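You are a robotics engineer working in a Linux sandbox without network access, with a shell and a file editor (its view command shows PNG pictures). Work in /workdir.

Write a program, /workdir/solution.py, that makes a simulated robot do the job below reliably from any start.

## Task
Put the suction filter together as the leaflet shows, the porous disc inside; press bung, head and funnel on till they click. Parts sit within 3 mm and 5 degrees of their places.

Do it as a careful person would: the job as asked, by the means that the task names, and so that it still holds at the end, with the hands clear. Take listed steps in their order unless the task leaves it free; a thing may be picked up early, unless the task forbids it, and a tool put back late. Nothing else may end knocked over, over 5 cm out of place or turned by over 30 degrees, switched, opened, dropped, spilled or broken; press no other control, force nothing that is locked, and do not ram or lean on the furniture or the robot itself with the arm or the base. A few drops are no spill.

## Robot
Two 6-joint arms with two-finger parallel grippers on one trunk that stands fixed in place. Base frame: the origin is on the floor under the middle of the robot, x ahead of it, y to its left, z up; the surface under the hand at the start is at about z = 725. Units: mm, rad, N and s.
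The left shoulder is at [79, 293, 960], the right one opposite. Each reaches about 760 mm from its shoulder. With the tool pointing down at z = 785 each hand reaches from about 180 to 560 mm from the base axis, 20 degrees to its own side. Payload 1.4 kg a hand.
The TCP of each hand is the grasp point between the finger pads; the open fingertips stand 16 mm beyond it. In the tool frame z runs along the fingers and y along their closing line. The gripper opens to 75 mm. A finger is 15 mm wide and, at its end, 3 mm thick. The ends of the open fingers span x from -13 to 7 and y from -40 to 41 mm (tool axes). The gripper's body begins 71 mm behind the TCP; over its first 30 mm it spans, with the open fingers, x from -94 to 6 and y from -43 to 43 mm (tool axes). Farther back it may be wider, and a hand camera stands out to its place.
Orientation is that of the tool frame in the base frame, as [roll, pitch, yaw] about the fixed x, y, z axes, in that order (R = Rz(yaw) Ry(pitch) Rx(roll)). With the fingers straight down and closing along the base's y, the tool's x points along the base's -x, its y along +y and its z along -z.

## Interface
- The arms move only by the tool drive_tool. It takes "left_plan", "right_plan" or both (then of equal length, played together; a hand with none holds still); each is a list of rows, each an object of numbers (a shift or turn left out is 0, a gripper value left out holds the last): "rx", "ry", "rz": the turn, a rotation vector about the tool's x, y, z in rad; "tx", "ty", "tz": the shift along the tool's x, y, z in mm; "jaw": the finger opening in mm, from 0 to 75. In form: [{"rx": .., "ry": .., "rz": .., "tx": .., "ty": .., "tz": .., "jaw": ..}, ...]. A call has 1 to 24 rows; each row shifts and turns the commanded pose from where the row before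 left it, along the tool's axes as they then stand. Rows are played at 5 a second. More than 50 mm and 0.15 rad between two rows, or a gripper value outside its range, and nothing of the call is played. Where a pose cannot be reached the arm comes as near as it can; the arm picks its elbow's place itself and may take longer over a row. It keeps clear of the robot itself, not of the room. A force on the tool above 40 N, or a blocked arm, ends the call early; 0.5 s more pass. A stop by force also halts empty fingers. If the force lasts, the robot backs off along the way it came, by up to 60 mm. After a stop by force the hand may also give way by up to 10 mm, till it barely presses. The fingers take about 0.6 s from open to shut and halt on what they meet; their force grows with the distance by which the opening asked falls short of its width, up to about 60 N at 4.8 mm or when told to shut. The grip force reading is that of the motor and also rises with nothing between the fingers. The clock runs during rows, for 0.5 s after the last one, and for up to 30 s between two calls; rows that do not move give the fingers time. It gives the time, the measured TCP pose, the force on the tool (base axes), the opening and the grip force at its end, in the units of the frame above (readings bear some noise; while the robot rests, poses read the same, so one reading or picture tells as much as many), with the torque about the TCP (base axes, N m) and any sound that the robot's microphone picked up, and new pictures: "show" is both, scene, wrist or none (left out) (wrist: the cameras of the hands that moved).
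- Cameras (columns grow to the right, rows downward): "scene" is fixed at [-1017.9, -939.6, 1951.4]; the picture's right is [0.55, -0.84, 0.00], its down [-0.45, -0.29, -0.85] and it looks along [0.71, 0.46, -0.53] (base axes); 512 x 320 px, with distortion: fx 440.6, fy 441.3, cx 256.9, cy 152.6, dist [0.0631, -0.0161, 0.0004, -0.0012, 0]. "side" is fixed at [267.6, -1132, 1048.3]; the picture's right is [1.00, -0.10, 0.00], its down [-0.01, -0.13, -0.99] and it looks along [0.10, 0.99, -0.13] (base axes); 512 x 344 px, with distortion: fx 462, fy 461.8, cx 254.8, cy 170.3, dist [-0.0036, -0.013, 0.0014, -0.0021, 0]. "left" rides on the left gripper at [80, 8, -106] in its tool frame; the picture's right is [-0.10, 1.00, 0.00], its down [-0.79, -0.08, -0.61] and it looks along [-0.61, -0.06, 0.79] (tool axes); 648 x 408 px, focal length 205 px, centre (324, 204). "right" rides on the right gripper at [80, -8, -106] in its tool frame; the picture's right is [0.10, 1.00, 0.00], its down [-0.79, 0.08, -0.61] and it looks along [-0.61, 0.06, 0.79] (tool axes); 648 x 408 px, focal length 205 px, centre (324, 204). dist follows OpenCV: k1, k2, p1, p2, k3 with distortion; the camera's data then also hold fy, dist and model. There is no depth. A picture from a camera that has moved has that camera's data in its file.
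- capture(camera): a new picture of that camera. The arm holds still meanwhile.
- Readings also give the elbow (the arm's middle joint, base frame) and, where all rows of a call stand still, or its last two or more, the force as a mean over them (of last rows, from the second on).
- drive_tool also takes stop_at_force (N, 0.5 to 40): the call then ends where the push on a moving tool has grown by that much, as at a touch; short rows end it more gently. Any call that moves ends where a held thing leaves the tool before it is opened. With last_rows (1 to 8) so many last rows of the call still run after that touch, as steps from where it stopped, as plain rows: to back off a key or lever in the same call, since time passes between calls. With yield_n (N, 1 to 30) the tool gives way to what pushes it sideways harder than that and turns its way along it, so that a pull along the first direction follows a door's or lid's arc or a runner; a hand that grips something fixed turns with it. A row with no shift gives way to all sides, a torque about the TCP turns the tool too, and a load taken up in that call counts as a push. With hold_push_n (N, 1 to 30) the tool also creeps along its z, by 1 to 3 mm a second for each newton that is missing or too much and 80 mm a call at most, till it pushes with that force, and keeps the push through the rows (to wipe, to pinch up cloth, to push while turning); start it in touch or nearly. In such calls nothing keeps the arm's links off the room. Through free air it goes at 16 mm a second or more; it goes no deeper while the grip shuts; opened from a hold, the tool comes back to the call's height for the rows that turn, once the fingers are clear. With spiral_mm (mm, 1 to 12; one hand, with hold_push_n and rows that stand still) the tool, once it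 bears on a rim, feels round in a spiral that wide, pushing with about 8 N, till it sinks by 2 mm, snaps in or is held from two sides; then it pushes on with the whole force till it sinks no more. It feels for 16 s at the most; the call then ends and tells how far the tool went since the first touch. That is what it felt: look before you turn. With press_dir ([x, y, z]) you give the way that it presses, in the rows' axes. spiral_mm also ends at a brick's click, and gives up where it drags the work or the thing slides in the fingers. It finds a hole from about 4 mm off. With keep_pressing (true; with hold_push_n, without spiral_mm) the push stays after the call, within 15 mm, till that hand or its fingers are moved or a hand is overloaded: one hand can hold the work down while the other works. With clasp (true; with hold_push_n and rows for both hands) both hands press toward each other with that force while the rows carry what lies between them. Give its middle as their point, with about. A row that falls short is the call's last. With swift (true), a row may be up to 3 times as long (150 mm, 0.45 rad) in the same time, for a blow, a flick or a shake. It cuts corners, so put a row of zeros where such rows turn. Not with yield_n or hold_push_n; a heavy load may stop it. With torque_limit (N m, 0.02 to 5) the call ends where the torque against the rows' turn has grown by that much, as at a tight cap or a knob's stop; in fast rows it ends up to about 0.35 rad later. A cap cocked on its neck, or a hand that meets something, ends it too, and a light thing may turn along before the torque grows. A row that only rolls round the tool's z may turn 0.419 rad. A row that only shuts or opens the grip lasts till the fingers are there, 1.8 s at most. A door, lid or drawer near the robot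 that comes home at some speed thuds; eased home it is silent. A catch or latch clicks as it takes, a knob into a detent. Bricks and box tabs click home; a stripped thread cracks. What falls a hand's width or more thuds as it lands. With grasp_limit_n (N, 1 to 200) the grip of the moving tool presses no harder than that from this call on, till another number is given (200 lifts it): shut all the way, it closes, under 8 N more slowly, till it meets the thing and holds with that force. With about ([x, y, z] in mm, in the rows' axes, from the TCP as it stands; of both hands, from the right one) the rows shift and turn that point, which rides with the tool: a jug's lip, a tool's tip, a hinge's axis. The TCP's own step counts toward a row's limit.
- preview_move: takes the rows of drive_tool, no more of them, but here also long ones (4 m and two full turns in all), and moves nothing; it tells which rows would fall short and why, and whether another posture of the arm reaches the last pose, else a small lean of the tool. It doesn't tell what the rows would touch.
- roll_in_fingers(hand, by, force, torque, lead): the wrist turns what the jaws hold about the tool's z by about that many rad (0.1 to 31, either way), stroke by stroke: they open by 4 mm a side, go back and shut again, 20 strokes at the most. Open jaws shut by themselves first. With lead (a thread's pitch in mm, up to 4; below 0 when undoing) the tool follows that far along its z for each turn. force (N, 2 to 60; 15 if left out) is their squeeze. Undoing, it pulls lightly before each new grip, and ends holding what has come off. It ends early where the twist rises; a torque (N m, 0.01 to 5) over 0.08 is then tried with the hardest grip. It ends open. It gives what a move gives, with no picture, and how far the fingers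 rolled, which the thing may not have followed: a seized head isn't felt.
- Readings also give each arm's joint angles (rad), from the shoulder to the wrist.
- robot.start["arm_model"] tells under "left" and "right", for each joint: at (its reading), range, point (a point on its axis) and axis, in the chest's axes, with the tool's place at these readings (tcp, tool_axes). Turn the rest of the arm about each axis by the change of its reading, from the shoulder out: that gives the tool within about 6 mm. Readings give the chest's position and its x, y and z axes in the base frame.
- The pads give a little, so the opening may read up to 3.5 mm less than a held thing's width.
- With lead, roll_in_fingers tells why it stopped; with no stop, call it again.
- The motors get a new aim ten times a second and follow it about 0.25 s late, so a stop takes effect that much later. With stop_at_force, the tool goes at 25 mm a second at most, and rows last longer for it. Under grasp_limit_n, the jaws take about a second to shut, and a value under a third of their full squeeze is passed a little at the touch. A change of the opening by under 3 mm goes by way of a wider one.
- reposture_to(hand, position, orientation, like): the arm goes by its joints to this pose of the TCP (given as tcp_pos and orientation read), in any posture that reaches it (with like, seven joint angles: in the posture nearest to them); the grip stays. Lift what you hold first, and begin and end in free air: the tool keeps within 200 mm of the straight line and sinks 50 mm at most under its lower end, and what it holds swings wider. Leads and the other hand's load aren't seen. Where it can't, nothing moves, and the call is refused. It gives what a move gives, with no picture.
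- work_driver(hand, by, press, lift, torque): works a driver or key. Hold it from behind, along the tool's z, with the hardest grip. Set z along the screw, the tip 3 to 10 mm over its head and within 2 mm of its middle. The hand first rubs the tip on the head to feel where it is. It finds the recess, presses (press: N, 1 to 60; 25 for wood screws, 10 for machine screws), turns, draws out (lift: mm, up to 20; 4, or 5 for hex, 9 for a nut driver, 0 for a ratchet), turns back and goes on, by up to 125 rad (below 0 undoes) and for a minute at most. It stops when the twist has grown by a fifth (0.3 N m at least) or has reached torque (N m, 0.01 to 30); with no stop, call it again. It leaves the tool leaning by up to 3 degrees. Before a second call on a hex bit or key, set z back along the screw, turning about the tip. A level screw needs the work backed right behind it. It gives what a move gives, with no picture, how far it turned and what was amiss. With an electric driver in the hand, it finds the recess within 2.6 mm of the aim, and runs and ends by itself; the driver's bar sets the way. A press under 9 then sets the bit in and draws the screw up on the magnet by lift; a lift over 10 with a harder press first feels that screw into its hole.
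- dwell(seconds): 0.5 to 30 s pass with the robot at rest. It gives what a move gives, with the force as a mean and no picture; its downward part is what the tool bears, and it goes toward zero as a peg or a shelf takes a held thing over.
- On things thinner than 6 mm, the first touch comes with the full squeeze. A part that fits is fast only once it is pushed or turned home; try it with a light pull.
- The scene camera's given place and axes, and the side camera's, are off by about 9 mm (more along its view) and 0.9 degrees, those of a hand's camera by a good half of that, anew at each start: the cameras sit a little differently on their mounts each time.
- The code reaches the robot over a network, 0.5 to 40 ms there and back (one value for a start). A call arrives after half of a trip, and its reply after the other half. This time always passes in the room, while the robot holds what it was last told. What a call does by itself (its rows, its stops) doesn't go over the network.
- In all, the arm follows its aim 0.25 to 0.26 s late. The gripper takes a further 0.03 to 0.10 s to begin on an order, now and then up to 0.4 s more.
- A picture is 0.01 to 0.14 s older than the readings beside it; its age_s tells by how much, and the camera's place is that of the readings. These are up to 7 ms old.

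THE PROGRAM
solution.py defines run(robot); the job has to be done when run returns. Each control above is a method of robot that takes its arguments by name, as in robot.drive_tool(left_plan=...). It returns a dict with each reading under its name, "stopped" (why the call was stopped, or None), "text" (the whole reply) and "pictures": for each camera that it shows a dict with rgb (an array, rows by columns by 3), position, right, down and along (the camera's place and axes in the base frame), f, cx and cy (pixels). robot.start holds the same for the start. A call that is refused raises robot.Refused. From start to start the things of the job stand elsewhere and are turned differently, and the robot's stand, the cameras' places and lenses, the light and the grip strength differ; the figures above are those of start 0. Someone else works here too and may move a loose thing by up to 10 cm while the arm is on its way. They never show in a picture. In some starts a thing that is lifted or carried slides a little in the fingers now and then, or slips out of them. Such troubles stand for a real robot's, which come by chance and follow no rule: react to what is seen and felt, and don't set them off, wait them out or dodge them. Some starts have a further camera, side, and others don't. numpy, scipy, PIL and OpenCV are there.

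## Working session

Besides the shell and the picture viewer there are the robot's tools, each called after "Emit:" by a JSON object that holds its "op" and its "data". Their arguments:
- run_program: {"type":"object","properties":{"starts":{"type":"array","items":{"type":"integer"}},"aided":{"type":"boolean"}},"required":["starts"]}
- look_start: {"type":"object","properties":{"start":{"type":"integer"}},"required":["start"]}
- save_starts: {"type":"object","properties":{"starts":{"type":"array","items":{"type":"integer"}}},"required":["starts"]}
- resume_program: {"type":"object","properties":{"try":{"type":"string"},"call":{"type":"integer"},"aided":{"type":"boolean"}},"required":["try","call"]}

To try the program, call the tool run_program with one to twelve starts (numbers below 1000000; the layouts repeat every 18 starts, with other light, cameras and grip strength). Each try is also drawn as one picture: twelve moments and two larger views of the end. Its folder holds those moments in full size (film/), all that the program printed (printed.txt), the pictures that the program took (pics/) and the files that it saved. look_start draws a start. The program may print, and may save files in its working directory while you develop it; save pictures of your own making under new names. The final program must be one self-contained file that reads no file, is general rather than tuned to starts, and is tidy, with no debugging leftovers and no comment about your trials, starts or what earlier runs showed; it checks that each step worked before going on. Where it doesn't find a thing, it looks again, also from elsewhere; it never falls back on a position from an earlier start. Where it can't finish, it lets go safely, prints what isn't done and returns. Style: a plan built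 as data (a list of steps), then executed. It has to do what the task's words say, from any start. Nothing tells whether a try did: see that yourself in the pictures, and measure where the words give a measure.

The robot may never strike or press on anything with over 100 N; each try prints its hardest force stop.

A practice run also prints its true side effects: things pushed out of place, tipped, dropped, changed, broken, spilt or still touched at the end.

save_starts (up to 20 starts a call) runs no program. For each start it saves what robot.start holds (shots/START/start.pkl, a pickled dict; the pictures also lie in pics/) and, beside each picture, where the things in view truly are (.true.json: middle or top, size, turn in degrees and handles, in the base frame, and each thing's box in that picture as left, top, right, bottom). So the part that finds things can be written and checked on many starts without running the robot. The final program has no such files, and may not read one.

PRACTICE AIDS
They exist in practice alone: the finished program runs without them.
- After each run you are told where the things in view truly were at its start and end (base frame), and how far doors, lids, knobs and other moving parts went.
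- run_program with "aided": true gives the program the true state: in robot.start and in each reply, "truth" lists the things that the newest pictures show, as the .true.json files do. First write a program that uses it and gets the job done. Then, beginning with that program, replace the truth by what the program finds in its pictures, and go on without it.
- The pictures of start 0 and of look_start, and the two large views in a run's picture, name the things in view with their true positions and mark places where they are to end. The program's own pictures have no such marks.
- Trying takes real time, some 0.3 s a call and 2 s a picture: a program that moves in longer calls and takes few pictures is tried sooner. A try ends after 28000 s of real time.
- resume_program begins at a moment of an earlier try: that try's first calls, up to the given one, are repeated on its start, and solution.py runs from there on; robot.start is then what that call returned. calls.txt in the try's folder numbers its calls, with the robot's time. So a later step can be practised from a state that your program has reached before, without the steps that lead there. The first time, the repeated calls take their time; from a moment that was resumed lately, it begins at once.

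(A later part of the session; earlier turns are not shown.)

```bash
cd /workdir && ls && ls runs | tail -20 && wc -l src/*.py && cat dev/build.py && cat src/g_steps.py
```

```text
dev
mont.py
pics
runs
shots
solution.py
src
start0
v
031_start1014
031_start1016
031_start1017
031_start1019
031_start1020
031_start1021
032_start1020
033_start1020
034_start1015
034_start1018
034_start1022
034_start1023
034_start1024
034_start1025
034_start2000
034_start2001
034_start2003
034_start2006
034_start2007
034_start2010
  248 src/a_geometry.py
  397 src/b_vision.py
  192 src/c_parts.py
  206 src/d_arm.py
  199 src/e_bench.py
  130 src/f_grasps.py
  370 src/g_steps.py
 1742 total
"""build.py dev [tail.py] | final"""
import sys,glob,re
src='\n\n'.join(open(f).read() for f in sorted(glob.glob('/workdir/src/*.py')))
if sys.argv[1]=='final':
    src=''.join(l for l in src.splitlines(True) if not re.match(r'\s*debug\w*\(',l))
else:
    src+='\n\n'+open('/workdir/dev/harness.py').read()
    if len(sys.argv)>2: src+='\n\n'+open(sys.argv[2]).read()
    src+='\n\nrun = wrap(run)\n'
open('/workdir/solution.py','w').write(src)
compile(src,'solution.py','exec'); print(len(src.splitlines()),'lines')
# ------------------------------------------------------------------------------------------------- steps

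LIGHT_GRIP, FIRM_GRIP = 25.0, 50.0
EMPTY_JAW = 6.0

# Where a part is aimed, one try after the other: so far back toward the wrist from its place, and so far sideways.
AIMS = ((0, 0), (0, 0), (1.3, 0), (2.5, 0), (0, 1.3), (0, -1.3), (-1.3, 0), (1, 2.3), (1, -2.3), (-2, 1.5), (-2, -1.5))


def survey(bench, foot):
    """Finds the board, on which the foot is fixed, and calibrates both hands on it."""
    views = {arm: [] for arm in bench.arms}
    for number in range(-1, len(LOOKOUTS)):
        for arm, taken in views.items():
            if number >= 0:
                bench.go(arm, bench.lookout(arm, number), OVER_ALL)
            arm.open(WIDE_OPEN)
            taken.append(arm.snapshot())
        board = find_board([view for taken in views.values() for view in taken[-2:]])
        if board is not None:
            bench.place_board(board)
            if number >= 1:
                break
    else:
        raise Setback("the board is nowhere to be seen")

    for arm, taken in views.items():
        arm.mount = fit_mount(taken, arm.nominal_mount)
        for view in reversed(taken):
            arm.learn(view)
        if not arm.calibration.sightings:
            raise Setback(f"the {arm.name} camera can't make out the board's outline")
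        for view in taken:
            arm.place(view)
            debug(arm.name, view.sighting is not None, change_between(arm.calibration.true_pose(view.read), view.tool) / np.r_[[DEG] * 3, 1, 1, 1])
    bench.views = sum(views.values(), [])
    boards = inverse([arm.calibration.stand(arm.calibration.values) for arm in bench.arms])
    bench.board = nudged(board, change_between(board, boards).mean(0) * [0, 0, 1, 1, 1, 0])
    bench.fitted.append(foot)


def refit(bench, part, views):
    """Measures anew where a loose part lies; one that stands on level ground is known to be upright."""
    before, others = bench.poses[part], bench.things(part)
    pose = fit_shape(part.shape, before, views, others, shift=(5, 5, 1), tilt=6 * DEG, reach=4)
    upright = part.shape.resting(part.shape.middle(pose), UP)
    if angle_between(axis_of(pose), UP) < 5 * DEG and abs(origin_of(pose - upright)[2]) < 3:
        pose = fit_shape(part.shape, upright, views, others, shift=(3, 3, 0.1), tilt=0.05 * DEG, reach=2)
    score = support(part.shape, pose, views[-1:], others)[0]
    debug_truth(f"refit {score:.2f}", part, pose)
    debug_draw("refit", views[-1], [(part.shape, pose)])
    rival, merit = detect(part, views, others) if len(views) == 1 else (None, 0)
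    if merit > max(score + 0.08, SURE):
        pose = rival
        if angle_between(axis_of(pose), axis_of(before)) > 15 * DEG or norm(origin_of(pose - before)) > 15:
            bench.poses[part] = pose
            raise Setback(f"the {part.name} lies otherwise than it seemed from afar")
    elif score < DOUBTFUL:
        bench.forget(part)
        raise Setback(f"the {part.name} is not where it was")
    bench.poses[part] = frame(swing(axis_of(before), axis_of(pose)) @ axes_of(before), origin_of(pose))


def follow_held(bench, arm):
    """Looks, and measures how the part sits in the fingers, where it may have slid."""
    part, view = arm.held, bench.look(arm)
    if arm.jaw < EMPTY_JAW:
        raise Setback(f"the {part.name} has slipped out of the fingers")
    in_hand = [copy(view)]
    in_hand[0].camera = arm.mount
    down = unit(-UP @ axes_of(arm.pose) * [1, 0, 1])
    slides = np.mgrid[-4:29:2, -6:7:2].reshape(2, -1).T @ [down, np.cross(down, [0, 1, 0])]
    best = fit_shape(part.shape, arm.hold, in_hand, shift=1.0, tilt=3 * DEG, reach=3)
    best_score = support(part.shape, best, in_hand)[0] + 0.04
    for swivel in (0, 12, -12, 25, -25, 45, -45):
        guess = frame(turn([0, swivel * DEG, 0]), PAD) @ shifted(arm.hold, -PAD)
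        guess = shifted(guess, slides[support(part.shape, guess, in_hand, shifts=slides, slack=1.5).argmax()])
        hold = fit_shape(part.shape, guess, in_hand, shift=(4, 1.5, 4), tilt=8 * DEG, reach=4)
        score = support(part.shape, hold, in_hand)[0]
        if score > best_score:
            best, best_score = hold, score + 0.04
        if best_score > SURE:
            break
    debug("held", round(best_score - 0.04, 2), change_between(arm.hold, best) / np.r_[[DEG] * 3, 1, 1, 1], arm.jaw)
    if best_score < DOUBTFUL:
        raise Setback(f"it can't be seen how the {part.name} sits in the fingers")
    arm.hold = best
    debug_truth("held", part, arm.load)
    return view


def take(bench, part, move):
    """Comes down on a part, looking again and again, grips it and lifts it."""
    arm, grasp, known = move.arm, inverse(bench.poses[part]) @ move.tool, len(bench.poses)
    views = []

    def aim_anew(view):
        if len(bench.poses) < known:
            raise Setback("something has been moved")
        views.append(view)
        refit(bench, part, views[-2:])
        return bench.poses[part] @ grasp

    tool = aim_anew(bench.look_from(arm, arm.raised(lifted(move.tool, HOVER), OVER_ALL)))
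    arm.open(move.jaw)
    bench.failed_tools.append((arm, tool))
    bench.go(arm, lifted(tool, HOVER))
    for height in (20, 6):
        arm.approach(lifted(tool, height), 2.0)
        tool = aim_anew(bench.look(arm))
    arm.approach(tool, 1.0)
    if not arm.grip(move.width, FIRM_GRIP if part.clicks else LIGHT_GRIP):
        raise Setback(f"the fingers did not close on the {part.name}")
    bench.failed_tools.pop()
    arm.held, arm.hold = part, inverse(arm.pose) @ bench.poses.pop(part)
    arm.glide(lifted(tool, 20))
    follow_held(bench, arm)


def tool_for(arm, pose):
    """The tool pose, turned least from the present one, that brings the held part to that pose."""
    return frame(swing(axis_of(arm.load), axis_of(pose)) @ axes_of(arm.load), origin_of(pose)) @ inverse(arm.hold)


def holding_stance(bench, arm, pose, height):
    """The cost, and the best tool pose, for lowering the held part from that height into a pose."""
    for spare in (6, 12):
        (cost,), (tool,) = stances(bench, arm, arm.held, shifted(pose, spare * UP), inverse(arm.hold)[None],
                                   np.array([arm.gap]), height - spare)
        if np.isfinite(cost):
            break
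    return cost + spare, shifted(tool, (height - spare) * UP)


def bring(bench, arm, pose, height):
    cost, tool = holding_stance(bench, arm, pose, height)
    if not np.isfinite(cost):
        raise Setback(f"the {arm.held.name} can't be put there as it is held")
    bench.go(arm, tool)


def push_down(bench, arm, home, start, force, rim=np.inf, lowest=-5.0):
    """Lowers the tool from a height over a pose till it bears with that force or a press has brought all the
    clicks; above the rim a touch ends it. Gives the height that it has got to, and leaves it barely pressing."""
    clicks = (arm.held or bench.fitted[-1]).joints if force > TOUCH else np.inf
    idle, bearing = np.clip(arm.force[2], 0, 1.5), 0.0
    height = reached = start
    while reached > lowest and height > reached - 22 and bench.clicks < clicks:
        height -= 5 if 8 < height < start - 9 and bearing < TOUCH else 2 if bearing > TOUCH else 1.5
        arm.glide(shifted(home, height * UP), bearing=bearing * (bearing > 2.2))
        bearing, read = arm.force[2] - idle, origin_of(arm.pose - home)[2]
        reached = read + GIVE * bearing
        debug("  push", round(height, 1), origin_of(arm.pose - home), arm.force, arm.reply[arm.name + "_ft_torque"])
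        if bearing + min(read - height, bearing) > 1.7 * (force if reached < rim else TOUCH):
            break
    if bearing > 2.2:
        arm.glide(shifted(home, max(reached - 1, height, -2) * UP))
    debug("pushed", round(reached, 1), "eased", origin_of(arm.pose - home), arm.force, bench.clicks)
    return reached


def let_go(bench, arm):
    """Opens the fingers, draws them back and looks; where the part has come to rest is yet to be seen."""
    arm.held, bench.views = None, []
    arm.open(arm.gap)
    arm.glide(arm.raised(lifted(arm.pose, 35), 0))
    return bench.look(arm)


def set_down(bench, arm, stop):
    bring(bench, arm, stop, 25)
    follow_held(bench, arm)
    home = tool_for(arm, stop)
    arm.approach(shifted(home, 7 * UP), 2.0)
    push_down(bench, arm, home, 7, TOUCH)
    let_go(bench, arm)


def put_aside(bench, arm):
    """Feels the held part down onto a free place, as it can rest or else as it is held, and lets it go."""
    part = arm.held
    as_held = [part.shape.resting(spot, axis_of(arm.load)) for spot in free_spots(bench, part)]
    for stops in (stops_for(bench, part), as_held):
        cost, tool = min((holding_stance(bench, arm, stop, 35) for stop in stops), key=lambda each: each[0])
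        if np.isfinite(cost):
            bench.go(arm, tool)
            push_down(bench, arm, shifted(tool, -35 * UP), 35, TOUCH)
            let_go(bench, arm)
            return
    raise Setback(f"there is no place to put the {part.name} down")


def sight_fitted(bench, part, view, others=()):
    """Measures where, close to its place, a fitted part stands as this view has it."""
    guess = shifted(part.place, origin_of(bench.poses[part] - part.place) * UP * (not has_clicked(bench, part)))
    bench.poses[part] = fit_shape(part.shape, guess, [view], [*bench.things(part), *others],
                                  shift=(1, 1, 0.5), tilt=0.005 * DEG, reach=3)
    debug_truth("base", part, bench.poses[part])
    debug_draw("base", view, [*others, (part.shape, bench.poses[part])])


def lower_in(bench, arm, home, start):
    """Lowers the held part into its place, and tells whether it went in; where it catches on the foot,
    which can't be knocked loose, it circles there, bearing lightly."""
    part = arm.held
    rim = max(part.entry - 5, 4.5)
    circles = [3.0, 2.0] if part.base is FOOT else []
    while (reached := push_down(bench, arm, home, start, part.push, rim, -5 if part.clicks else 2)) > rim and circles:
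        arm.circle(shifted(home, (reached - 2) * UP), circles.pop(), TOUCH)
        start = origin_of(arm.pose - home)[2]
    return reached <= rim


def insert(bench, arm):
    """Lines the held part up over its place and lowers it in; where it lands on the rim, tries close by."""
    part = arm.held
    bring(bench, arm, bench.seat_of(part), part.entry + 22)
    back, gaps = unit(arm.pose[:3, 0] * [1, 1, 0]), (10, 3, 1.5)
    for offset in np.dot(AIMS, [back, np.cross(UP, back)]):
        for gap in gaps:
            view = follow_held(bench, arm)
            sight_fitted(bench, part.base, view, [(part.shape, arm.load)])
            home = tool_for(arm, shifted(bench.seat_of(part), offset))
            arm.approach(shifted(home, (part.entry + gap) * UP), 0.4 + gap / 8, origin_of(arm.hold))
        if lower_in(bench, arm, home, part.entry + gap):
            return
        gaps = (1.5,)
        arm.glide(shifted(home, (part.entry + 8) * UP))
    raise Setback(f"the {part.name} does not go in")


def sits_right(bench, part, view):
    """Measures in a close view how a part sits in its place; one that clicks may still lack the push home."""
    bench.poses[part] = bench.seat_of(part)
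    sight_fitted(bench, part.base, view)
    seat = bench.seat_of(part)
    pose, score = fit_on_seat(part, seat, [view], bench.things(part))
    miss = part.shape.middle(pose) - part.shape.middle(seat)
    debug_truth(f"placed {score:.2f} {miss}", part, pose)
    debug_draw("placed", view, [(part.shape, pose), (part.base.shape, bench.poses[part.base])])
    if score < SURE:
        bench.forget(part)
        return False
    bench.poses[part] = pose
    return (norm(miss[:2]) < 3 and -3 < miss[2] < (part.entry - 2.5 if part.clicks else 2.5)
            and angle_between(axis_of(pose), UP) < (6 if part.clicks else 4) * DEG)


def fit_part(bench, part):
    """Takes a part and puts it into its place, or else down where it can be taken in a better way."""
    bench.find_all(part)
    place = part.shape.middle(part.place)
    is_there = norm(part.shape.middle(bench.poses[part]) - place) < 15
    if not (is_there and sits_right(bench, part, bench.look_at(place))):
        bench.find_all(part)
        move = choose_move(bench, part)
        take(bench, part, move)
        if move.stop is not None:
            set_down(bench, move.arm, move.stop)
            return
        insert(bench, move.arm)
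        view = let_go(bench, move.arm)
        if angle_between(origin_of(view.camera) - place, UP) < 25 * DEG:
            bench.poses[part] = part.place
            view = bench.look_at(place)
        if not sits_right(bench, part, view):
            if bench.clicks <= part.base.joints:
                raise Setback(f"the {part.name} does not sit right")
            bench.poses[part] = bench.seat_of(part)
    bench.poses[part] = frame(origin=origin_of(bench.poses[part]))
    bench.fitted.append(part)


def press_home(bench, part):
    """Presses on what has been put together till it clicks: on its top or, where that is a thin rim, gripping it."""
    top = bench.fitted[-1]
    arm, tool, jaw = choose_press(bench, top)
    touch = inverse(bench.poses[top]) @ tool
    bench.go(arm, shifted(tool, PRESS_HOVER * UP))
    arm.open(jaw)
    for gap in (10, 4) if top.top else (25, 4):
        sight_fitted(bench, top, bench.look(arm))
        tool = bench.poses[top] @ touch
        arm.approach(shifted(tool, gap * UP), 1.0)
    if top.top or arm.grip(2 * top.shape.radius, FIRM_GRIP):
        proud = origin_of(bench.poses[top] - top.place)[2]
        push_down(bench, arm, shifted(tool, -proud * UP), proud + gap, FIRM_PRESS)
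    arm.open(jaw)
    arm.glide(shifted(tool, PRESS_HOVER * UP))
    if not has_clicked(bench, part):
        raise Setback(f"the {part.name} has not clicked")
    bench.poses[top] = top.place


def clear_hands(bench, _=None):
    for arm in bench.arms:
        bench.park(arm)


def recover(bench):
    """Leaves both hands empty: puts down what is still held, and forgets where a lost part was seen."""
    for arm in bench.arms:
        if arm.held:
            arm.play([STILL] * 3)
            if arm.jaw > EMPTY_JAW:
                put_aside(bench, arm)
            arm.held, bench.views = None, []
        arm.open(arm.gap)


# -------------------------------------------------------------------------------------------------- plan

def is_fitted(bench, part):
    return part in bench.fitted


def has_clicked(bench, part):
    return part in bench.fitted and bench.clicks >= part.joints


def hands_are_clear(bench, _):
    return all(bench.is_parked(arm) for arm in bench.arms)


@dataclass(frozen=True)
class Step:
    aim: str
    action: Callable
    is_done: Callable
    part: Part = None
    attempts: int = 14


PLAN = [
    Step("find the foot", survey, is_fitted, FOOT, 3),
    Step("put the bung into the foot", fit_part, is_fitted, BUNG),
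    Step("press the bung on till it clicks", press_home, has_clicked, BUNG, 4),
    Step("put the head into the bung", fit_part, is_fitted, HEAD),
    Step("press the head on till it clicks", press_home, has_clicked, HEAD, 4),
    Step("lay the disc into the head", fit_part, is_fitted, DISC),
    Step("put the funnel on the head", fit_part, is_fitted, FUNNEL),
    Step("press the funnel on till it clicks", press_home, has_clicked, FUNNEL, 4),
    Step("put the lid on the funnel", fit_part, is_fitted, LID),
    Step("take the hands away", clear_hands, hands_are_clear, attempts=3),
]


def attempt(bench, step, refusal):
    """Works at a step till it is done or has used up its attempts; tells which."""
    for _ in range(step.attempts):
        debug("STEP", step.aim, _ + 1)
        try:
            recover(bench)
            step.action(bench, step.part)
        except (Setback, refusal) as setback:
            print(f"Could not {step.aim} this time: {setback}.")
        if step.is_done(bench, step.part):
            return True
    return False


def run(robot):
    """Works at the first step of the plan that isn't done, till all are; a joint that pops is pressed anew."""
    bench = Bench(robot)
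    while undone := [step for step in PLAN if not step.is_done(bench, step.part)]:
        if not attempt(bench, undone[0], robot.Refused):
            attempt(bench, PLAN[-1], robot.Refused)
            print("Not done: " + "; ".join(step.aim for step in PLAN if not step.is_done(bench, step.part)) + ".")
            return
    print("The suction filter is put together.")
```

```bash
cd /workdir && cat dev/p.sh dev/sum.sh dev/f.sh; ls runs/034_start2001 | head -20; dev/sum.sh 034_start2001 170 | head -80
```

```text
#!/bin/bash
for r in /workdir/runs/$1*; do echo -n "$(basename $r): "; grep 'STEP\|pushed\|TEXT heard' $r/out.txt | awk '/STEP/{printf "| %s%s ", substr($4,1,2), $6} /pushed/{printf "%s ", $4} /TEXT heard/{for(i=5;i<=NF;i++) printf "%s", toupper(substr($i,1,1)); printf " "}' | sed 's/| fifoot //; s/| tahands//'; echo; done
#!/bin/bash
# compact log of a run
grep 'STEP\|move \|pushed\|placed\|TEXT\|STOPPED\|PRINT\|tight\|rebased\|Error\|cpu' /workdir/runs/$1/out.txt | sed -e 's/  */ /g' -e 's/ [0-9]*s\]/]/' -e 's/ grasp [0-9]*//' -e 's/ direct.*//' -e 's/ eased .*\] / /' -e 's/TEXT heard: //' | cut -c1-${2:-140}
#!/bin/bash
awk -v a=$2 -v b=$3 '{n=substr($1,2)+0} n>=a && n<=b' /workdir/runs/$1/out.txt | sed -e 's/  */ /g' -e 's/ [0-9]*s\]/]/' -e 's/\[ /[/g' -e 's/ \]/]/g' -e 's/ \[[-0-9., ]*,[-0-9., ]*\]$//' -e 's/ @[0-9]*$//' | grep -v 'route\|check\|held 0\|^\[[0-9]*\] [a-z]* 0\.[0-9]* \[' | cut -c1-130
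calls.txt
d025_refit.jpg
d035_refit.jpg
d041_refit.jpg
d043_refit.jpg
d050_base.jpg
d052_base.jpg
d055_base.jpg
d075_base.jpg
d075_placed.jpg
d079_base.jpg
d081_base.jpg
d096_refit.jpg
d100_refit.jpg
d102_refit.jpg
d111_base.jpg
d114_base.jpg
d117_base.jpg
d137_base.jpg
d137_placed.jpg
[0] STEP find the foot 1
[22] STEP put the bung into the foot 1
[22] move bung 1 lean 20.0 costs 2.4 2.8 5.2
[31] PRINT The bung is no longer where it was.
[31] PRINT Could not put the bung into the foot this time: something has been moved.
[31] STEP put the bung into the foot 2
[31] move bung 1 lean 20.0 costs 2.7 2.8 5.6
[62] pushed 13.3 0
[72] pushed 4.5 0
[75] placed 0.95 [-0.87 0.32 2.05] bung [24.98 -0.42 66.55] tilt 0.3 [0.27 0.02] 
[75] STEP press the bung on till it clicks 1
[90] snap
[91] pushed 0.3 1
[92] STEP put the head into the bung 1
[92] move head 1 lean 15.0 costs 1.8 2.0 3.8
[133] snap
[134] pushed -0.5 2
[137] placed 0.87 [ 0.99 2.25 -0.25] head [25.26 1.14 79.2 ] tilt 0.1 [-0.08 0.03] 
[137] STEP lay the disc into the head 1
[137] move disc 0 lean -20.0 costs 3.4 9.2 12.6
[175] pushed 2.7 2
[184] placed 0.91 [ 0.11 -0.91 3.44] disc [ 25.26 -0.12 110.61] tilt 9.2 [-4.27 8.08] 
[184] PRINT Could not lay the disc into the head this time: the disc does not sit right.
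[184] STEP lay the disc into the head 2
[189] placed 0.90 [ 0.67 -0.6 1.23] disc [ 25.85 0.2 108.39] tilt 5.5 [-5.32 1.4 ] 
[189] move disc 1 lean 15.0 costs 3.5 2.7 6.2
[223] pushed 1.7 2
[226] placed 0.95 [-0.68 0.02 0.57] disc [ 24.27 0.93 107.55] tilt 0.4 [ 0.14 -0.34] 
[226] STEP put the funnel on the head 1
[226] move funnel 1 lean -10.0 costs 2.4 5.8 8.2
[264] snap, pop
[265] snap
[266] pushed -0.9 3
[273] placed 0.84 [-0.03 -0.25 -0.83] funnel [ 25.41 -0.21 138.6 ] tilt 0.4 [0.41 0.08] 
[273] STEP put the lid on the funnel 1
[274] move lid 1 lean 15.0 costs 2.1 2.6 4.8
[309] pushed 0.8 3
[312] placed 1.10 [ 0.2 -0.29 0.24] lid [ 25.14 -0.45 182.66] tilt 0.5 [ 0.49 -0.01] 
[312] STEP take the hands away 1
[314] PRINT The suction filter is put together.
[314] cpu 32.677448427
```

```bash
cd /workdir && cat src/c_parts.py src/e_bench.py
```

```text
# ------------------------------------------------------------------------------------------------- parts

TOUCH, PRESS, FIRM_PRESS = 4.0, 12.0, 19.0


@dataclass(eq=False)
class Part:
    """A part of the filter; heights are measured from its lower end."""
    name: str
    shape: Shape
    base: "Part" = None      # the part that it goes on
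    seat: float = 0          # the height of its place on that part
    entry: float = 0         # how far the two overlap
    push: float = TOUCH      # how hard it is pushed in while held; a part that takes more than a touch clicks
    colour: int = STEEL      # the colour by which it is found
    mark: float = 0          # the height of the bulk of that colour
    grips: tuple = ()        # (radius, height of the fingertips) for fitting it, the best first
    waists: tuple = ()       # (radius, height) for turning it over; a narrow one is free from the lower end only
    top: tuple = ()          # (radius, height) where fingertips can press on it
    rests: tuple = ()        # the tilts, in degrees, at which it can lie when not upright
    stops: tuple = (0,)      # the tilts at which it may be let go: it stays so, or falls toward upright

    @property
    def clicks(self):
        return self.push > TOUCH

    @property
    def props(self):
        """Other tilts, which it may have where it leans on something."""
        return [tilt for tilt in range(30, max((90, *self.rests)) + 1, 30)
                if all(abs(tilt - rest) > 15 for rest in self.rests)]

    @property
    def joints(self):
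        """How many clicks there are from the foot up to this part."""
        return self.base.joints + self.clicks if self.base else 0

    @property
    def place(self):
        """Its pose in the finished filter."""
        return shifted(self.base.place, self.seat * UP) if self.base else frame(origin=FOOT_AT)


FOOT = Part("foot", Shape((16.4, 15, STEEL), (24, 15), (24, 58.7), (17.8, 58.7), (16.4, 56.7)))
BUNG = Part("bung", Shape((6.2, 0, RED), (14.2, 0), (16, 1.8), (16, 16), (22, 16), (22, 29), (7.7, 29), (6.2, 27.4)),
            base=FOOT, seat=42, entry=16, push=PRESS, colour=RED, mark=20,
            grips=((22, 12), (22, 18)), waists=((22, 22), (16, 5)), top=(14, 29), rests=(68, 90, 180), stops=(0, 90))
HEAD = Part("head", Shape((0, 0, BLUE), (4.2, 0), (5.5, 1.4), (5.5, 28), (12, 28), (28.2, 40), (28.2, 50), (23.8, 50),
                          (23.8, 56), (20.6, 56), (20.6, 50), (0, 50)),
            base=BUNG, seat=1.6, entry=27.4, push=FIRM_PRESS, colour=BLUE, mark=48,
            grips=((28, 25), (28, 34)), waists=((28, 45), (5.5, 13)), top=(12, 50), rests=(61, 90, 180), stops=(61, 82))
DISC = Part("disc", Shape((0, 0, CREAM), (19, 0), (20.1, 1), (20.1, 11.2), (0, 11.2)),
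            base=HEAD, seat=50, entry=6, colour=CREAM, mark=9,
            grips=((20, 4), (20, 6)), top=(12, 11.2))
FUNNEL = Part("funnel", Shape((24.4, 0, WHITE), (28.3, 0, NAVY), (28.3, 10.5, WHITE), (28.3, 75.6), (24.4, 75.6)),
              base=HEAD, seat=50, entry=6, push=PRESS, colour=NAVY, mark=5,
              grips=((28, 40), (28, 54)), waists=((28, 37),), rests=(90, 180), stops=(0, 90))
LID = Part("lid", Shape((0, 0, YELLOW), (21.5, 0), (23, 1.5), (23, 8.4), (28.8, 8.4), (28.8, 11.2), (8.7, 11.2),
                        (8.7, 27.8), (0, 27.8)),
           base=FUNNEL, seat=67, entry=8, colour=YELLOW, mark=12,
           grips=((8.7, 13.5),), waists=((29, 10),), top=(4, 27.8), rests=(140, 180), stops=(0, 70, 140))
PARTS = (BUNG, LID, HEAD, FUNNEL, DISC)


def post(radius, height):
    return Shape((0, 0, WHITE), (radius, 0), (radius, height), (0, height))


# The two rests that are fixed to the board, and the foot's nozzle.
FIXTURES = [(post(13, 12), frame(origin=(-55, 125, BOARD_TOP))), (post(17, 28), frame(origin=(55, -135, BOARD_TOP))),
            (post(7, 32), frame(turn([0, np.pi / 2, 0]), FOOT_AT + [23, 0, 30]))]

GRID_STEP = 5.0
GROUND = np.mgrid[-300:241:GRID_STEP, -420:421:GRID_STEP, 0:1][..., 0].transpose(1, 2, 0)
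GROUND[..., 2] = ground_height(GROUND)
PLAIN, SURE, DOUBTFUL = 0.76, 0.62, 0.35


def tilted(tilt, count):
    """So many axes with that tilt (degrees), evenly spread around the vertical."""
    headings = np.linspace(0, 2 * np.pi, count if 0 < tilt < 180 else 1, endpoint=False)
    return turn(headings[:, None] * UP) @ turn([0, tilt * DEG, 0]) @ UP


ABOUT_UPRIGHT = np.vstack([UP, tilted(14, 4)])


def best_views(views, place, count):
    """The views that show a place and its surroundings best."""
    around = place + 20 * np.vstack([np.eye(3), -np.eye(3)])
    merits = [view.shows(around).mean() / norm(origin_of(view.camera) - place) for view in views]
    return [views[index] for index in np.argsort(merits)[::-1][:count] if merits[index] > 0]


def likeliest_spots(votes, grid, others, count):
    for shape, pose in others:
        votes[shape.distance(pose, grid) < 8] = 0
    spots = []
    while len(spots) < count and votes.max() > 0.03:
        spots.append(grid.reshape(-1, 3)[votes.argmax()])
        votes[(norm(grid - spots[-1]) < 45) | (votes < 0.3 * votes.max())] = 0
    return spots


def colour_spots(part, views, height, others):
    """Places at that height over the ground where the views agree on the part's colour."""
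    grid, votes, voters = GROUND + height * UP, 0, 1
    for view in views:
        colour, shown = view.colours[part.colour], view.shows(grid)
        if part.colour == NAVY:
            colour = colour * (cv2.dilate(cv2.erode(colour, np.ones((11, 11))), np.ones((21, 21))) < 0.2)
        votes += np.sqrt(cv2.GaussianBlur(sample(colour, view.project(grid)) ** 2 * shown, (0, 0), 2.5))
        voters += cv2.GaussianBlur(1.0 * shown, (0, 0), 2.5)
    return likeliest_spots(votes / voters, grid, others, 5)


def rim_spots(part, views, others):
    """Places where the views agree on the thin bright ring that the top of a standing tube shows."""
    grid, votes, voters = GROUND + part.shape.height * UP, 0, 1
    ring = ramp(abs(GRID_STEP * np.hypot(*np.mgrid[-7:8, -7:8]) - part.shape.radius + 2), GRID_STEP, 0)
    for view in views:
        lines = ramp(cv2.morphologyEx(view.rgb.min(2), cv2.MORPH_TOPHAT, np.ones((9, 9))), 15, 45)
        shown = view.shows(grid)
        votes += cv2.filter2D(1.0 * sample(cv2.dilate(lines, None), view.project(grid)) * shown, -1, ring / ring.sum())
        voters += cv2.filter2D(1.0 * shown, -1, ring / ring.sum())
    return likeliest_spots(votes / voters, grid, others, 2)


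def guesses_at(part, spot, axes, views, others):
    """For each axis, the resting pose near the spot that the views bear out best, with its support."""
    reach = 32 if part is FUNNEL else 16
    offsets = np.mgrid[-reach:reach + 1:4, -reach:reach + 1:4, 0:1].reshape(3, -1).T
    for axis in axes:
        poses = part.shape.resting(spot + offsets + axis * (part.shape.height / 2 - part.mark), axis)
        middle = poses[len(poses) // 2]
        scores = support(part.shape, middle, views, others, origin_of(poses) - origin_of(middle), slack=2.5)
        yield scores.max(), poses[scores.argmax()]


def guesses_on_ground(part, tilt, views, others):
    """Poses in which the part rests with about that tilt, clear of the foot, with their support."""
    axes = tilted(tilt, 16) if tilt else ABOUT_UPRIGHT
    height = origin_of(part.shape.resting(GROUND[0, 0], axes[0]))[2] + part.mark * axes[0, 2]
    spots = colour_spots(part, views, height, others)
    if part is FUNNEL and tilt != 90:
        spots += rim_spots(part, views, others)
    for spot in spots:
        for score, pose in guesses_at(part, spot, axes, best_views(views, spot, 3), others):
            if part.shape.distance(pose, FOOT_AT + FOOT.shape.rims).min() > -4:
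                yield score, pose


def best_fit(part, guesses, views, others):
    """Fits the likeliest of the guesses to the views; gives the best pose and its support."""
    best = (None, -1.0)
    for _, guess in sorted(guesses, key=lambda each: -each[0])[:3]:
        near = best_views(views, part.shape.middle(guess), 4)
        pose = fit_shape(part.shape, guess, near, others, shift=(10, 10, 2))
        score = support(part.shape, pose, near, others)[0]
        debug("  ", part.name, round(_, 2), part.shape.middle(pose), axis_of(pose), round(score, 2))
        if score > best[1]:
            best = (pose, score)
    return best


def fit_on_seat(part, seat, views, others):
    """The pose in which the part sits in its place, or has stuck on the way there, and its support.

    The flat parts sink half into their places, so less of them has to show."""
    near = best_views(views, part.shape.middle(seat), 3)
    shifts, guesses = np.mgrid[-8:9:4, -8:9:4, 0:part.entry + 4:4].reshape(3, -1).T, []
    for pose in frame(swing(UP, ABOUT_UPRIGHT), origin_of(seat)):
        scores = support(part.shape, pose, near, others, shifts, slack=2.5)
        guesses.append((scores.max(), shifted(pose, shifts[scores.argmax()])))
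    home = fit_shape(part.shape, seat, near, others, shift=1.5, tilt=DEG, reach=3)
    pose, score = max((home, support(part.shape, home, near, others)[0] + 0.04),
                      best_fit(part, guesses, views, others), key=lambda each: each[1])
    return pose, score + 0.2 * (part in (DISC, LID))


def detect(part, views, others, seat=None):
    """Searches the views for a part, lying on the ground, on its seat or, failing that, propped against something;
    gives the best pose and its support."""
    def find(tilt):
        return best_fit(part, guesses_on_ground(part, tilt, views, others), views, others)

    finds = [find(tilt) for tilt in (0,) + part.rests]
    if seat is not None:
        finds.append(fit_on_seat(part, seat, views, others))
    if all(score < PLAIN for _, score in finds):
        finds += [(pose, score - 0.06) for pose, score in map(find, part.props)]
    return max(finds, key=lambda each: each[1])
# ------------------------------------------------------------------------------------------------- bench

LEAFLET_FRONT = 160.0
LEAFLET_SLOPE = 0.45
SHELF = (np.array([0.0, 0.0, 845.0]), np.array([157.0, 600.0, 45.0]))

# Tool poses for looking over the table: x in the base frame, y outward from the board's middle, z, and the
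# heading (toward the middle) and lean in degrees.
LOOKOUTS = ((320, 280, 940, 5, 0), (340, 90, 950, 15, 12), (420, 200, 930, 20, 15), (270, 150, 940, 50, -5),
            (380, 350, 930, 60, 5), (300, 200, 950, -35, 5))
REST = (260, 400, 980)


class Bench:
    """The arms, and what is known of the things before them."""

    def __init__(self, robot):
        self.sounds = []
        self.arms = [Arm(robot, name, self.sounds) for name in ("left", "right")]
        self.place_board(frame(origin=(450, 0, TABLE_Z)))
        self.poses = {FOOT: FOOT.place}
        self.fitted = []
        self.views = []
        self.failed_tools = []
        self.searches = 0

    def place_board(self, board):
        """Begins the calibration anew from a rough pose of the board in the base frame."""
        self.board = board
        for arm in self.arms:
            arm.calibration = Calibration(arm.chain, inverse(board))

    @property
    def clicks(self):
        """How many joints have been heard to click home, and not to pop apart again."""
        return len(self.sounds) - 2 * self.sounds.count("pop")

    def things(self, *without):
        return FIXTURES + [(part.shape, pose) for part, pose in self.poses.items() if part not in without]

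    def seat_of(self, part):
        return self.poses[part.base] @ frame(origin=part.seat * UP)

    def distance(self, points, *without):
        """How far points are from the table, the things on it, the robot's shelf and the room round the board."""
        front = max(LEAFLET_FRONT, *(part.shape.middle(pose)[0] + part.shape.radius + 3
                                     for part, pose in self.poses.items()))
        x, y, z = np.moveaxis(points, -1, 0)
        gaps = np.min([z, box_distance(points, 0, np.r_[BOARD_HALF, BOARD_TOP]),
                       box_distance(points, FOOT_AT * [1, 1, 0], np.r_[FOOT_HALF, FOOT_TOP]),
                       box_distance(carry(self.board, points), *SHELF),
                       np.maximum(0.9 * (front + LEAFLET_SLOPE * z - x), z - 275),
                       np.maximum(y + 400, z - 50)], 0)
        for shape, pose in self.things(*without):
            near = norm(points - shape.middle(pose)) < 125
            gaps[near] = np.minimum(gaps[near], shape.distance(pose, points[near]))
        return gaps

    def clearance(self, arm, tools, joints, jaw, *without):
        """How much room an arm has in each of these poses; the robot guards its shelf by what its motors read."""
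        points, radii = arm.bulk(tools, joints, jaw)
        guarded = box_distance(carry(arm.chain.forward(joints) @ inverse(tools), points), *SHELF) - 4
        return (np.minimum(self.distance(points, *without), guarded) - radii).min(-1)

    def route(self, arm, goal, floor):
        """Read poses that lead clear of everything to the goal, as low as may be but crossing above the floor."""
        best, best_room = None, -12.0
        jaw = arm.jaw
        for height in floor + np.arange(0, 261, 20):
            for inward in (0, 0.5):
                vias = [arm.pose, arm.raised(arm.pose, height, inward), arm.raised(goal, height, inward), goal]
                corners, slack = arm.chain.solve(arm.calibration.read_pose(np.array(vias)))
                if slack[1:].min() < 0.02:
                    continue
                joints = np.vstack([np.linspace(start, end, 2 + int(abs(end - start).max() / 0.03))
                                    for start, end in zip(corners, corners[1:])])
                reads = arm.chain.forward(joints)
                tools = arm.calibration.true_pose(reads)
                room = self.clearance(arm, tools, joints, jaw, arm.held)
                if arm.held:
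                    load = carry(tools @ arm.hold, arm.held.shape.rims[::5])
                    room = np.minimum(room, self.distance(load, arm.held).min(-1))
                wanted = np.min([room[end] - 2 + 0.15 * norm(origin_of(tools) - origin_of(tools[end]))
                                 for end in (0, -1)], 0)
                spare = (room - np.minimum(wanted, 20)).min()
                if spare >= 0 and arm.reaches(reads):
                    debug("route", arm.name, height, inward, room.min().round(1), len(reads))
                    return reads
                if best_room < spare < 0 and room.min() > min(room[0], room[-1], 7) - 2:
                    best, best_room = reads, spare
        debug("tight route", arm.name, best_room)
        if best is None or not arm.reaches(best):
            raise Setback(f"the {arm.name} arm has no clear way")
        return best

    def go(self, arm, goal, floor=0.0):
        """Takes an arm to a tool pose, having sent the other one out of its way."""
        for other in self.arms:
            if other is not arm:
                self.park(other)
        arm.travel(self.route(arm, goal, floor))

    def rest_of(self, arm):
        return inverse(self.board) @ frame(pointing_down(0, 5 * DEG), np.multiply(REST, [1, arm.side, 1]))

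    def is_parked(self, arm):
        return norm(origin_of(arm.pose) - origin_of(self.rest_of(arm))) < 40

    def park(self, arm):
        if not self.is_parked(arm):
            arm.travel(self.route(arm, self.rest_of(arm), OVER_ALL))

    def lookout(self, arm, number):
        x, y, z, heading, lean = LOOKOUTS[number % len(LOOKOUTS)]
        place = (x, origin_of(self.board)[1] + arm.side * y, z)
        return arm.raised(inverse(self.board) @ frame(pointing_down(-arm.side * heading * DEG, lean * DEG), place), 0)

    def lookouts(self):
        """Arms and tool poses for a search; each search begins with others."""
        first, self.searches = self.searches, self.searches + 1
        for number in range(first, first + len(LOOKOUTS)):
            for arm in self.arms:
                yield arm, self.lookout(arm, number)

    def look(self, arm):
        """Takes a view, and forgets the loose parts that it shows to be gone."""
        view = arm.look()
        self.views = self.views[-9:] + [view]
        for part in PARTS:
            if part in self.poses and part not in self.fitted and not arm.held and self.is_gone(part, view):
                print(f"The {part.name} is no longer where it was.")
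                self.forget(part)
        return view

    def look_from(self, arm, pose):
        self.go(arm, pose, OVER_ALL)
        arm.open(WIDE_OPEN)
        return self.look(arm)

    def is_gone(self, part, view):
        pose = self.poses[part]
        if norm(origin_of(pose) - origin_of(view.camera)) > 420 or not view.shows(part.shape.middle(pose)):
            return False
        shifts = np.mgrid[-3:4:3, -3:4:3, 0:1].reshape(3, -1).T
        found, possible = Outline(view, part.shape, pose, self.things(part)).support(shifts, 2.0)
        debug("  check", part.name, round(found.max() / max(possible, 0.01), 2), round(possible, 2))
        return possible > 0.4 and found.max() < 0.3 * possible

    def forget(self, part):
        self.poses.pop(part, None)
        self.views = self.views[-1:]

    def recognise(self):
        """Looks for the missing parts in the recent views; gives the places of the doubtful finds."""
        doubts = []
        for part in PARTS:
            if part not in self.poses and self.views:
                seat = self.seat_of(part) if part.base in self.fitted else None
                pose, score = detect(part, self.views, self.things(), seat)
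                debug("detected", part.name, round(score, 2))
                if score > SURE:
                    self.poses[part] = pose
                    debug_truth("found", part, pose)
                elif score > DOUBTFUL:
                    doubts.append(part.shape.middle(pose))
        return doubts

    def look_at(self, place):
        """Looks down at a place with the nearer arm, from as close by as there is room."""
        waists = carry(inverse(self.board), np.array([arm.chain.points[0] for arm in self.arms])) * [1, 1, 0]
        nearer = norm(waists - place).argmin()
        arm, outward = self.arms[nearer], place * [1, 1, 0] - waists[nearer]
        axes = pointing_down(np.arctan2(outward[1], outward[0]), 0)
        for short, height in ((40, 80), (80, 115), (130, 150), (60, 220)):
            reach = np.clip(norm(outward) - short, 230, 560)
            pose = arm.raised(frame(axes, waists[nearer] + reach * unit(outward)), max(place[2], 30) + height)
            if self.clearance(arm, pose, arm.chain.solve(arm.calibration.read_pose(pose))[0], WIDE_OPEN) > 15:
                break
        return self.look_from(arm, pose)

    def find_all(self, needed):
        """Looks round till the places of all parts are known, or at least that of the needed one."""
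        lookouts, visited = self.lookouts(), []
        while True:
            doubts = [place for place in self.recognise() if all(norm(place - other) > 40 for other in visited)]
            if all(part in self.poses for part in PARTS):
                return
            try:
                if doubts and len(visited) < 6:
                    visited.append(doubts[0])
                    self.look_at(doubts[0])
                else:
                    self.look_from(*next(lookouts))
            except Setback as setback:
                print(f"Looking from elsewhere, as {setback}.")
            except StopIteration:
                if needed in self.poses:
                    return
                raise Setback(f"the {needed.name} is nowhere to be seen") from None
```

```bash
cd /workdir && ls runs/034_start2003 | grep -v '^d[0-9]'; ls runs/034_start2003/film | head -30; cat runs/034_start2003/printed.txt | tail; dev/sum.sh 034_start2003 170 | head -80
```

```text
calls.txt
film
film.png
log.pkl
out.txt
pics
printed.txt
solution.py
00_0s.png
01_25s.png
02_58s.png
03_82s.png
04_104s.png
05_134s.png
06_159s.png
07_198s.png
08_248s.png
09_307s.png
10_382s.png
11_470s.png
The suction filter is put together.
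[0] STEP find the foot 1
[22] STEP put the bung into the foot 1
[22] move bung 0 lean 98.0 costs 3.4 inf 22.7
[52] pushed -0.2 0
[55] STEP put the bung into the foot 2
[55] move bung 0 lean 30.0 costs 2.7 4.4 7.1
[91] pushed 14.2 0
[104] pushed 3.2 0
[107] placed 0.97 [-0.09 0.02 2.2 ] bung [25.23 -0.12 66.64] tilt 0.3 [-0.25 -0.07] 
[107] STEP press the bung on till it clicks 1
[120] snap
[121] pushed 0.3 1
[122] STEP put the head into the bung 1
[122] move head 1 lean 35.0 costs 2.4 5.2 7.6
[168] snap
[169] pushed 0.0 2
[172] placed 0.86 [0.69 0.65 0.67] head [25.81 1. 80.71] tilt 0.0 [0.02 0.03] 
[172] STEP lay the disc into the head 1
[172] move disc 0 lean 25.0 costs 2.6 4.4 7.0
[208] pushed 2.3 2
[211] placed 0.83 [ 0.06 -0.26 0.15] disc [ 25.99 -1.17 107.5 ] tilt 0.4 [-0.18 -0.31] 
[211] STEP put the funnel on the head 1
[211] move funnel 0 lean 25.0 costs 1.2 3.7 4.9
[244] snap
[245] pushed 1.3 3
[248] placed 0.82 [ 0.36 0.32 -0.02] funnel [ 26.52 0.86 139.36] tilt 0.7 [0.4 0.6] 
[248] STEP put the lid on the funnel 1
[248] move lid 0 lean 30.0 costs 2.0 4.9 6.9
[282] pushed 1.8 3
[285] placed 1.07 [0.11 1.1 0.79] lid [ 26.41 1.19 183.01] tilt 0.5 [0.46 0. ] 
[285] STEP take the hands away 1
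[287] PRINT The suction filter is put together.
[287] cpu 30.857256334000002
```

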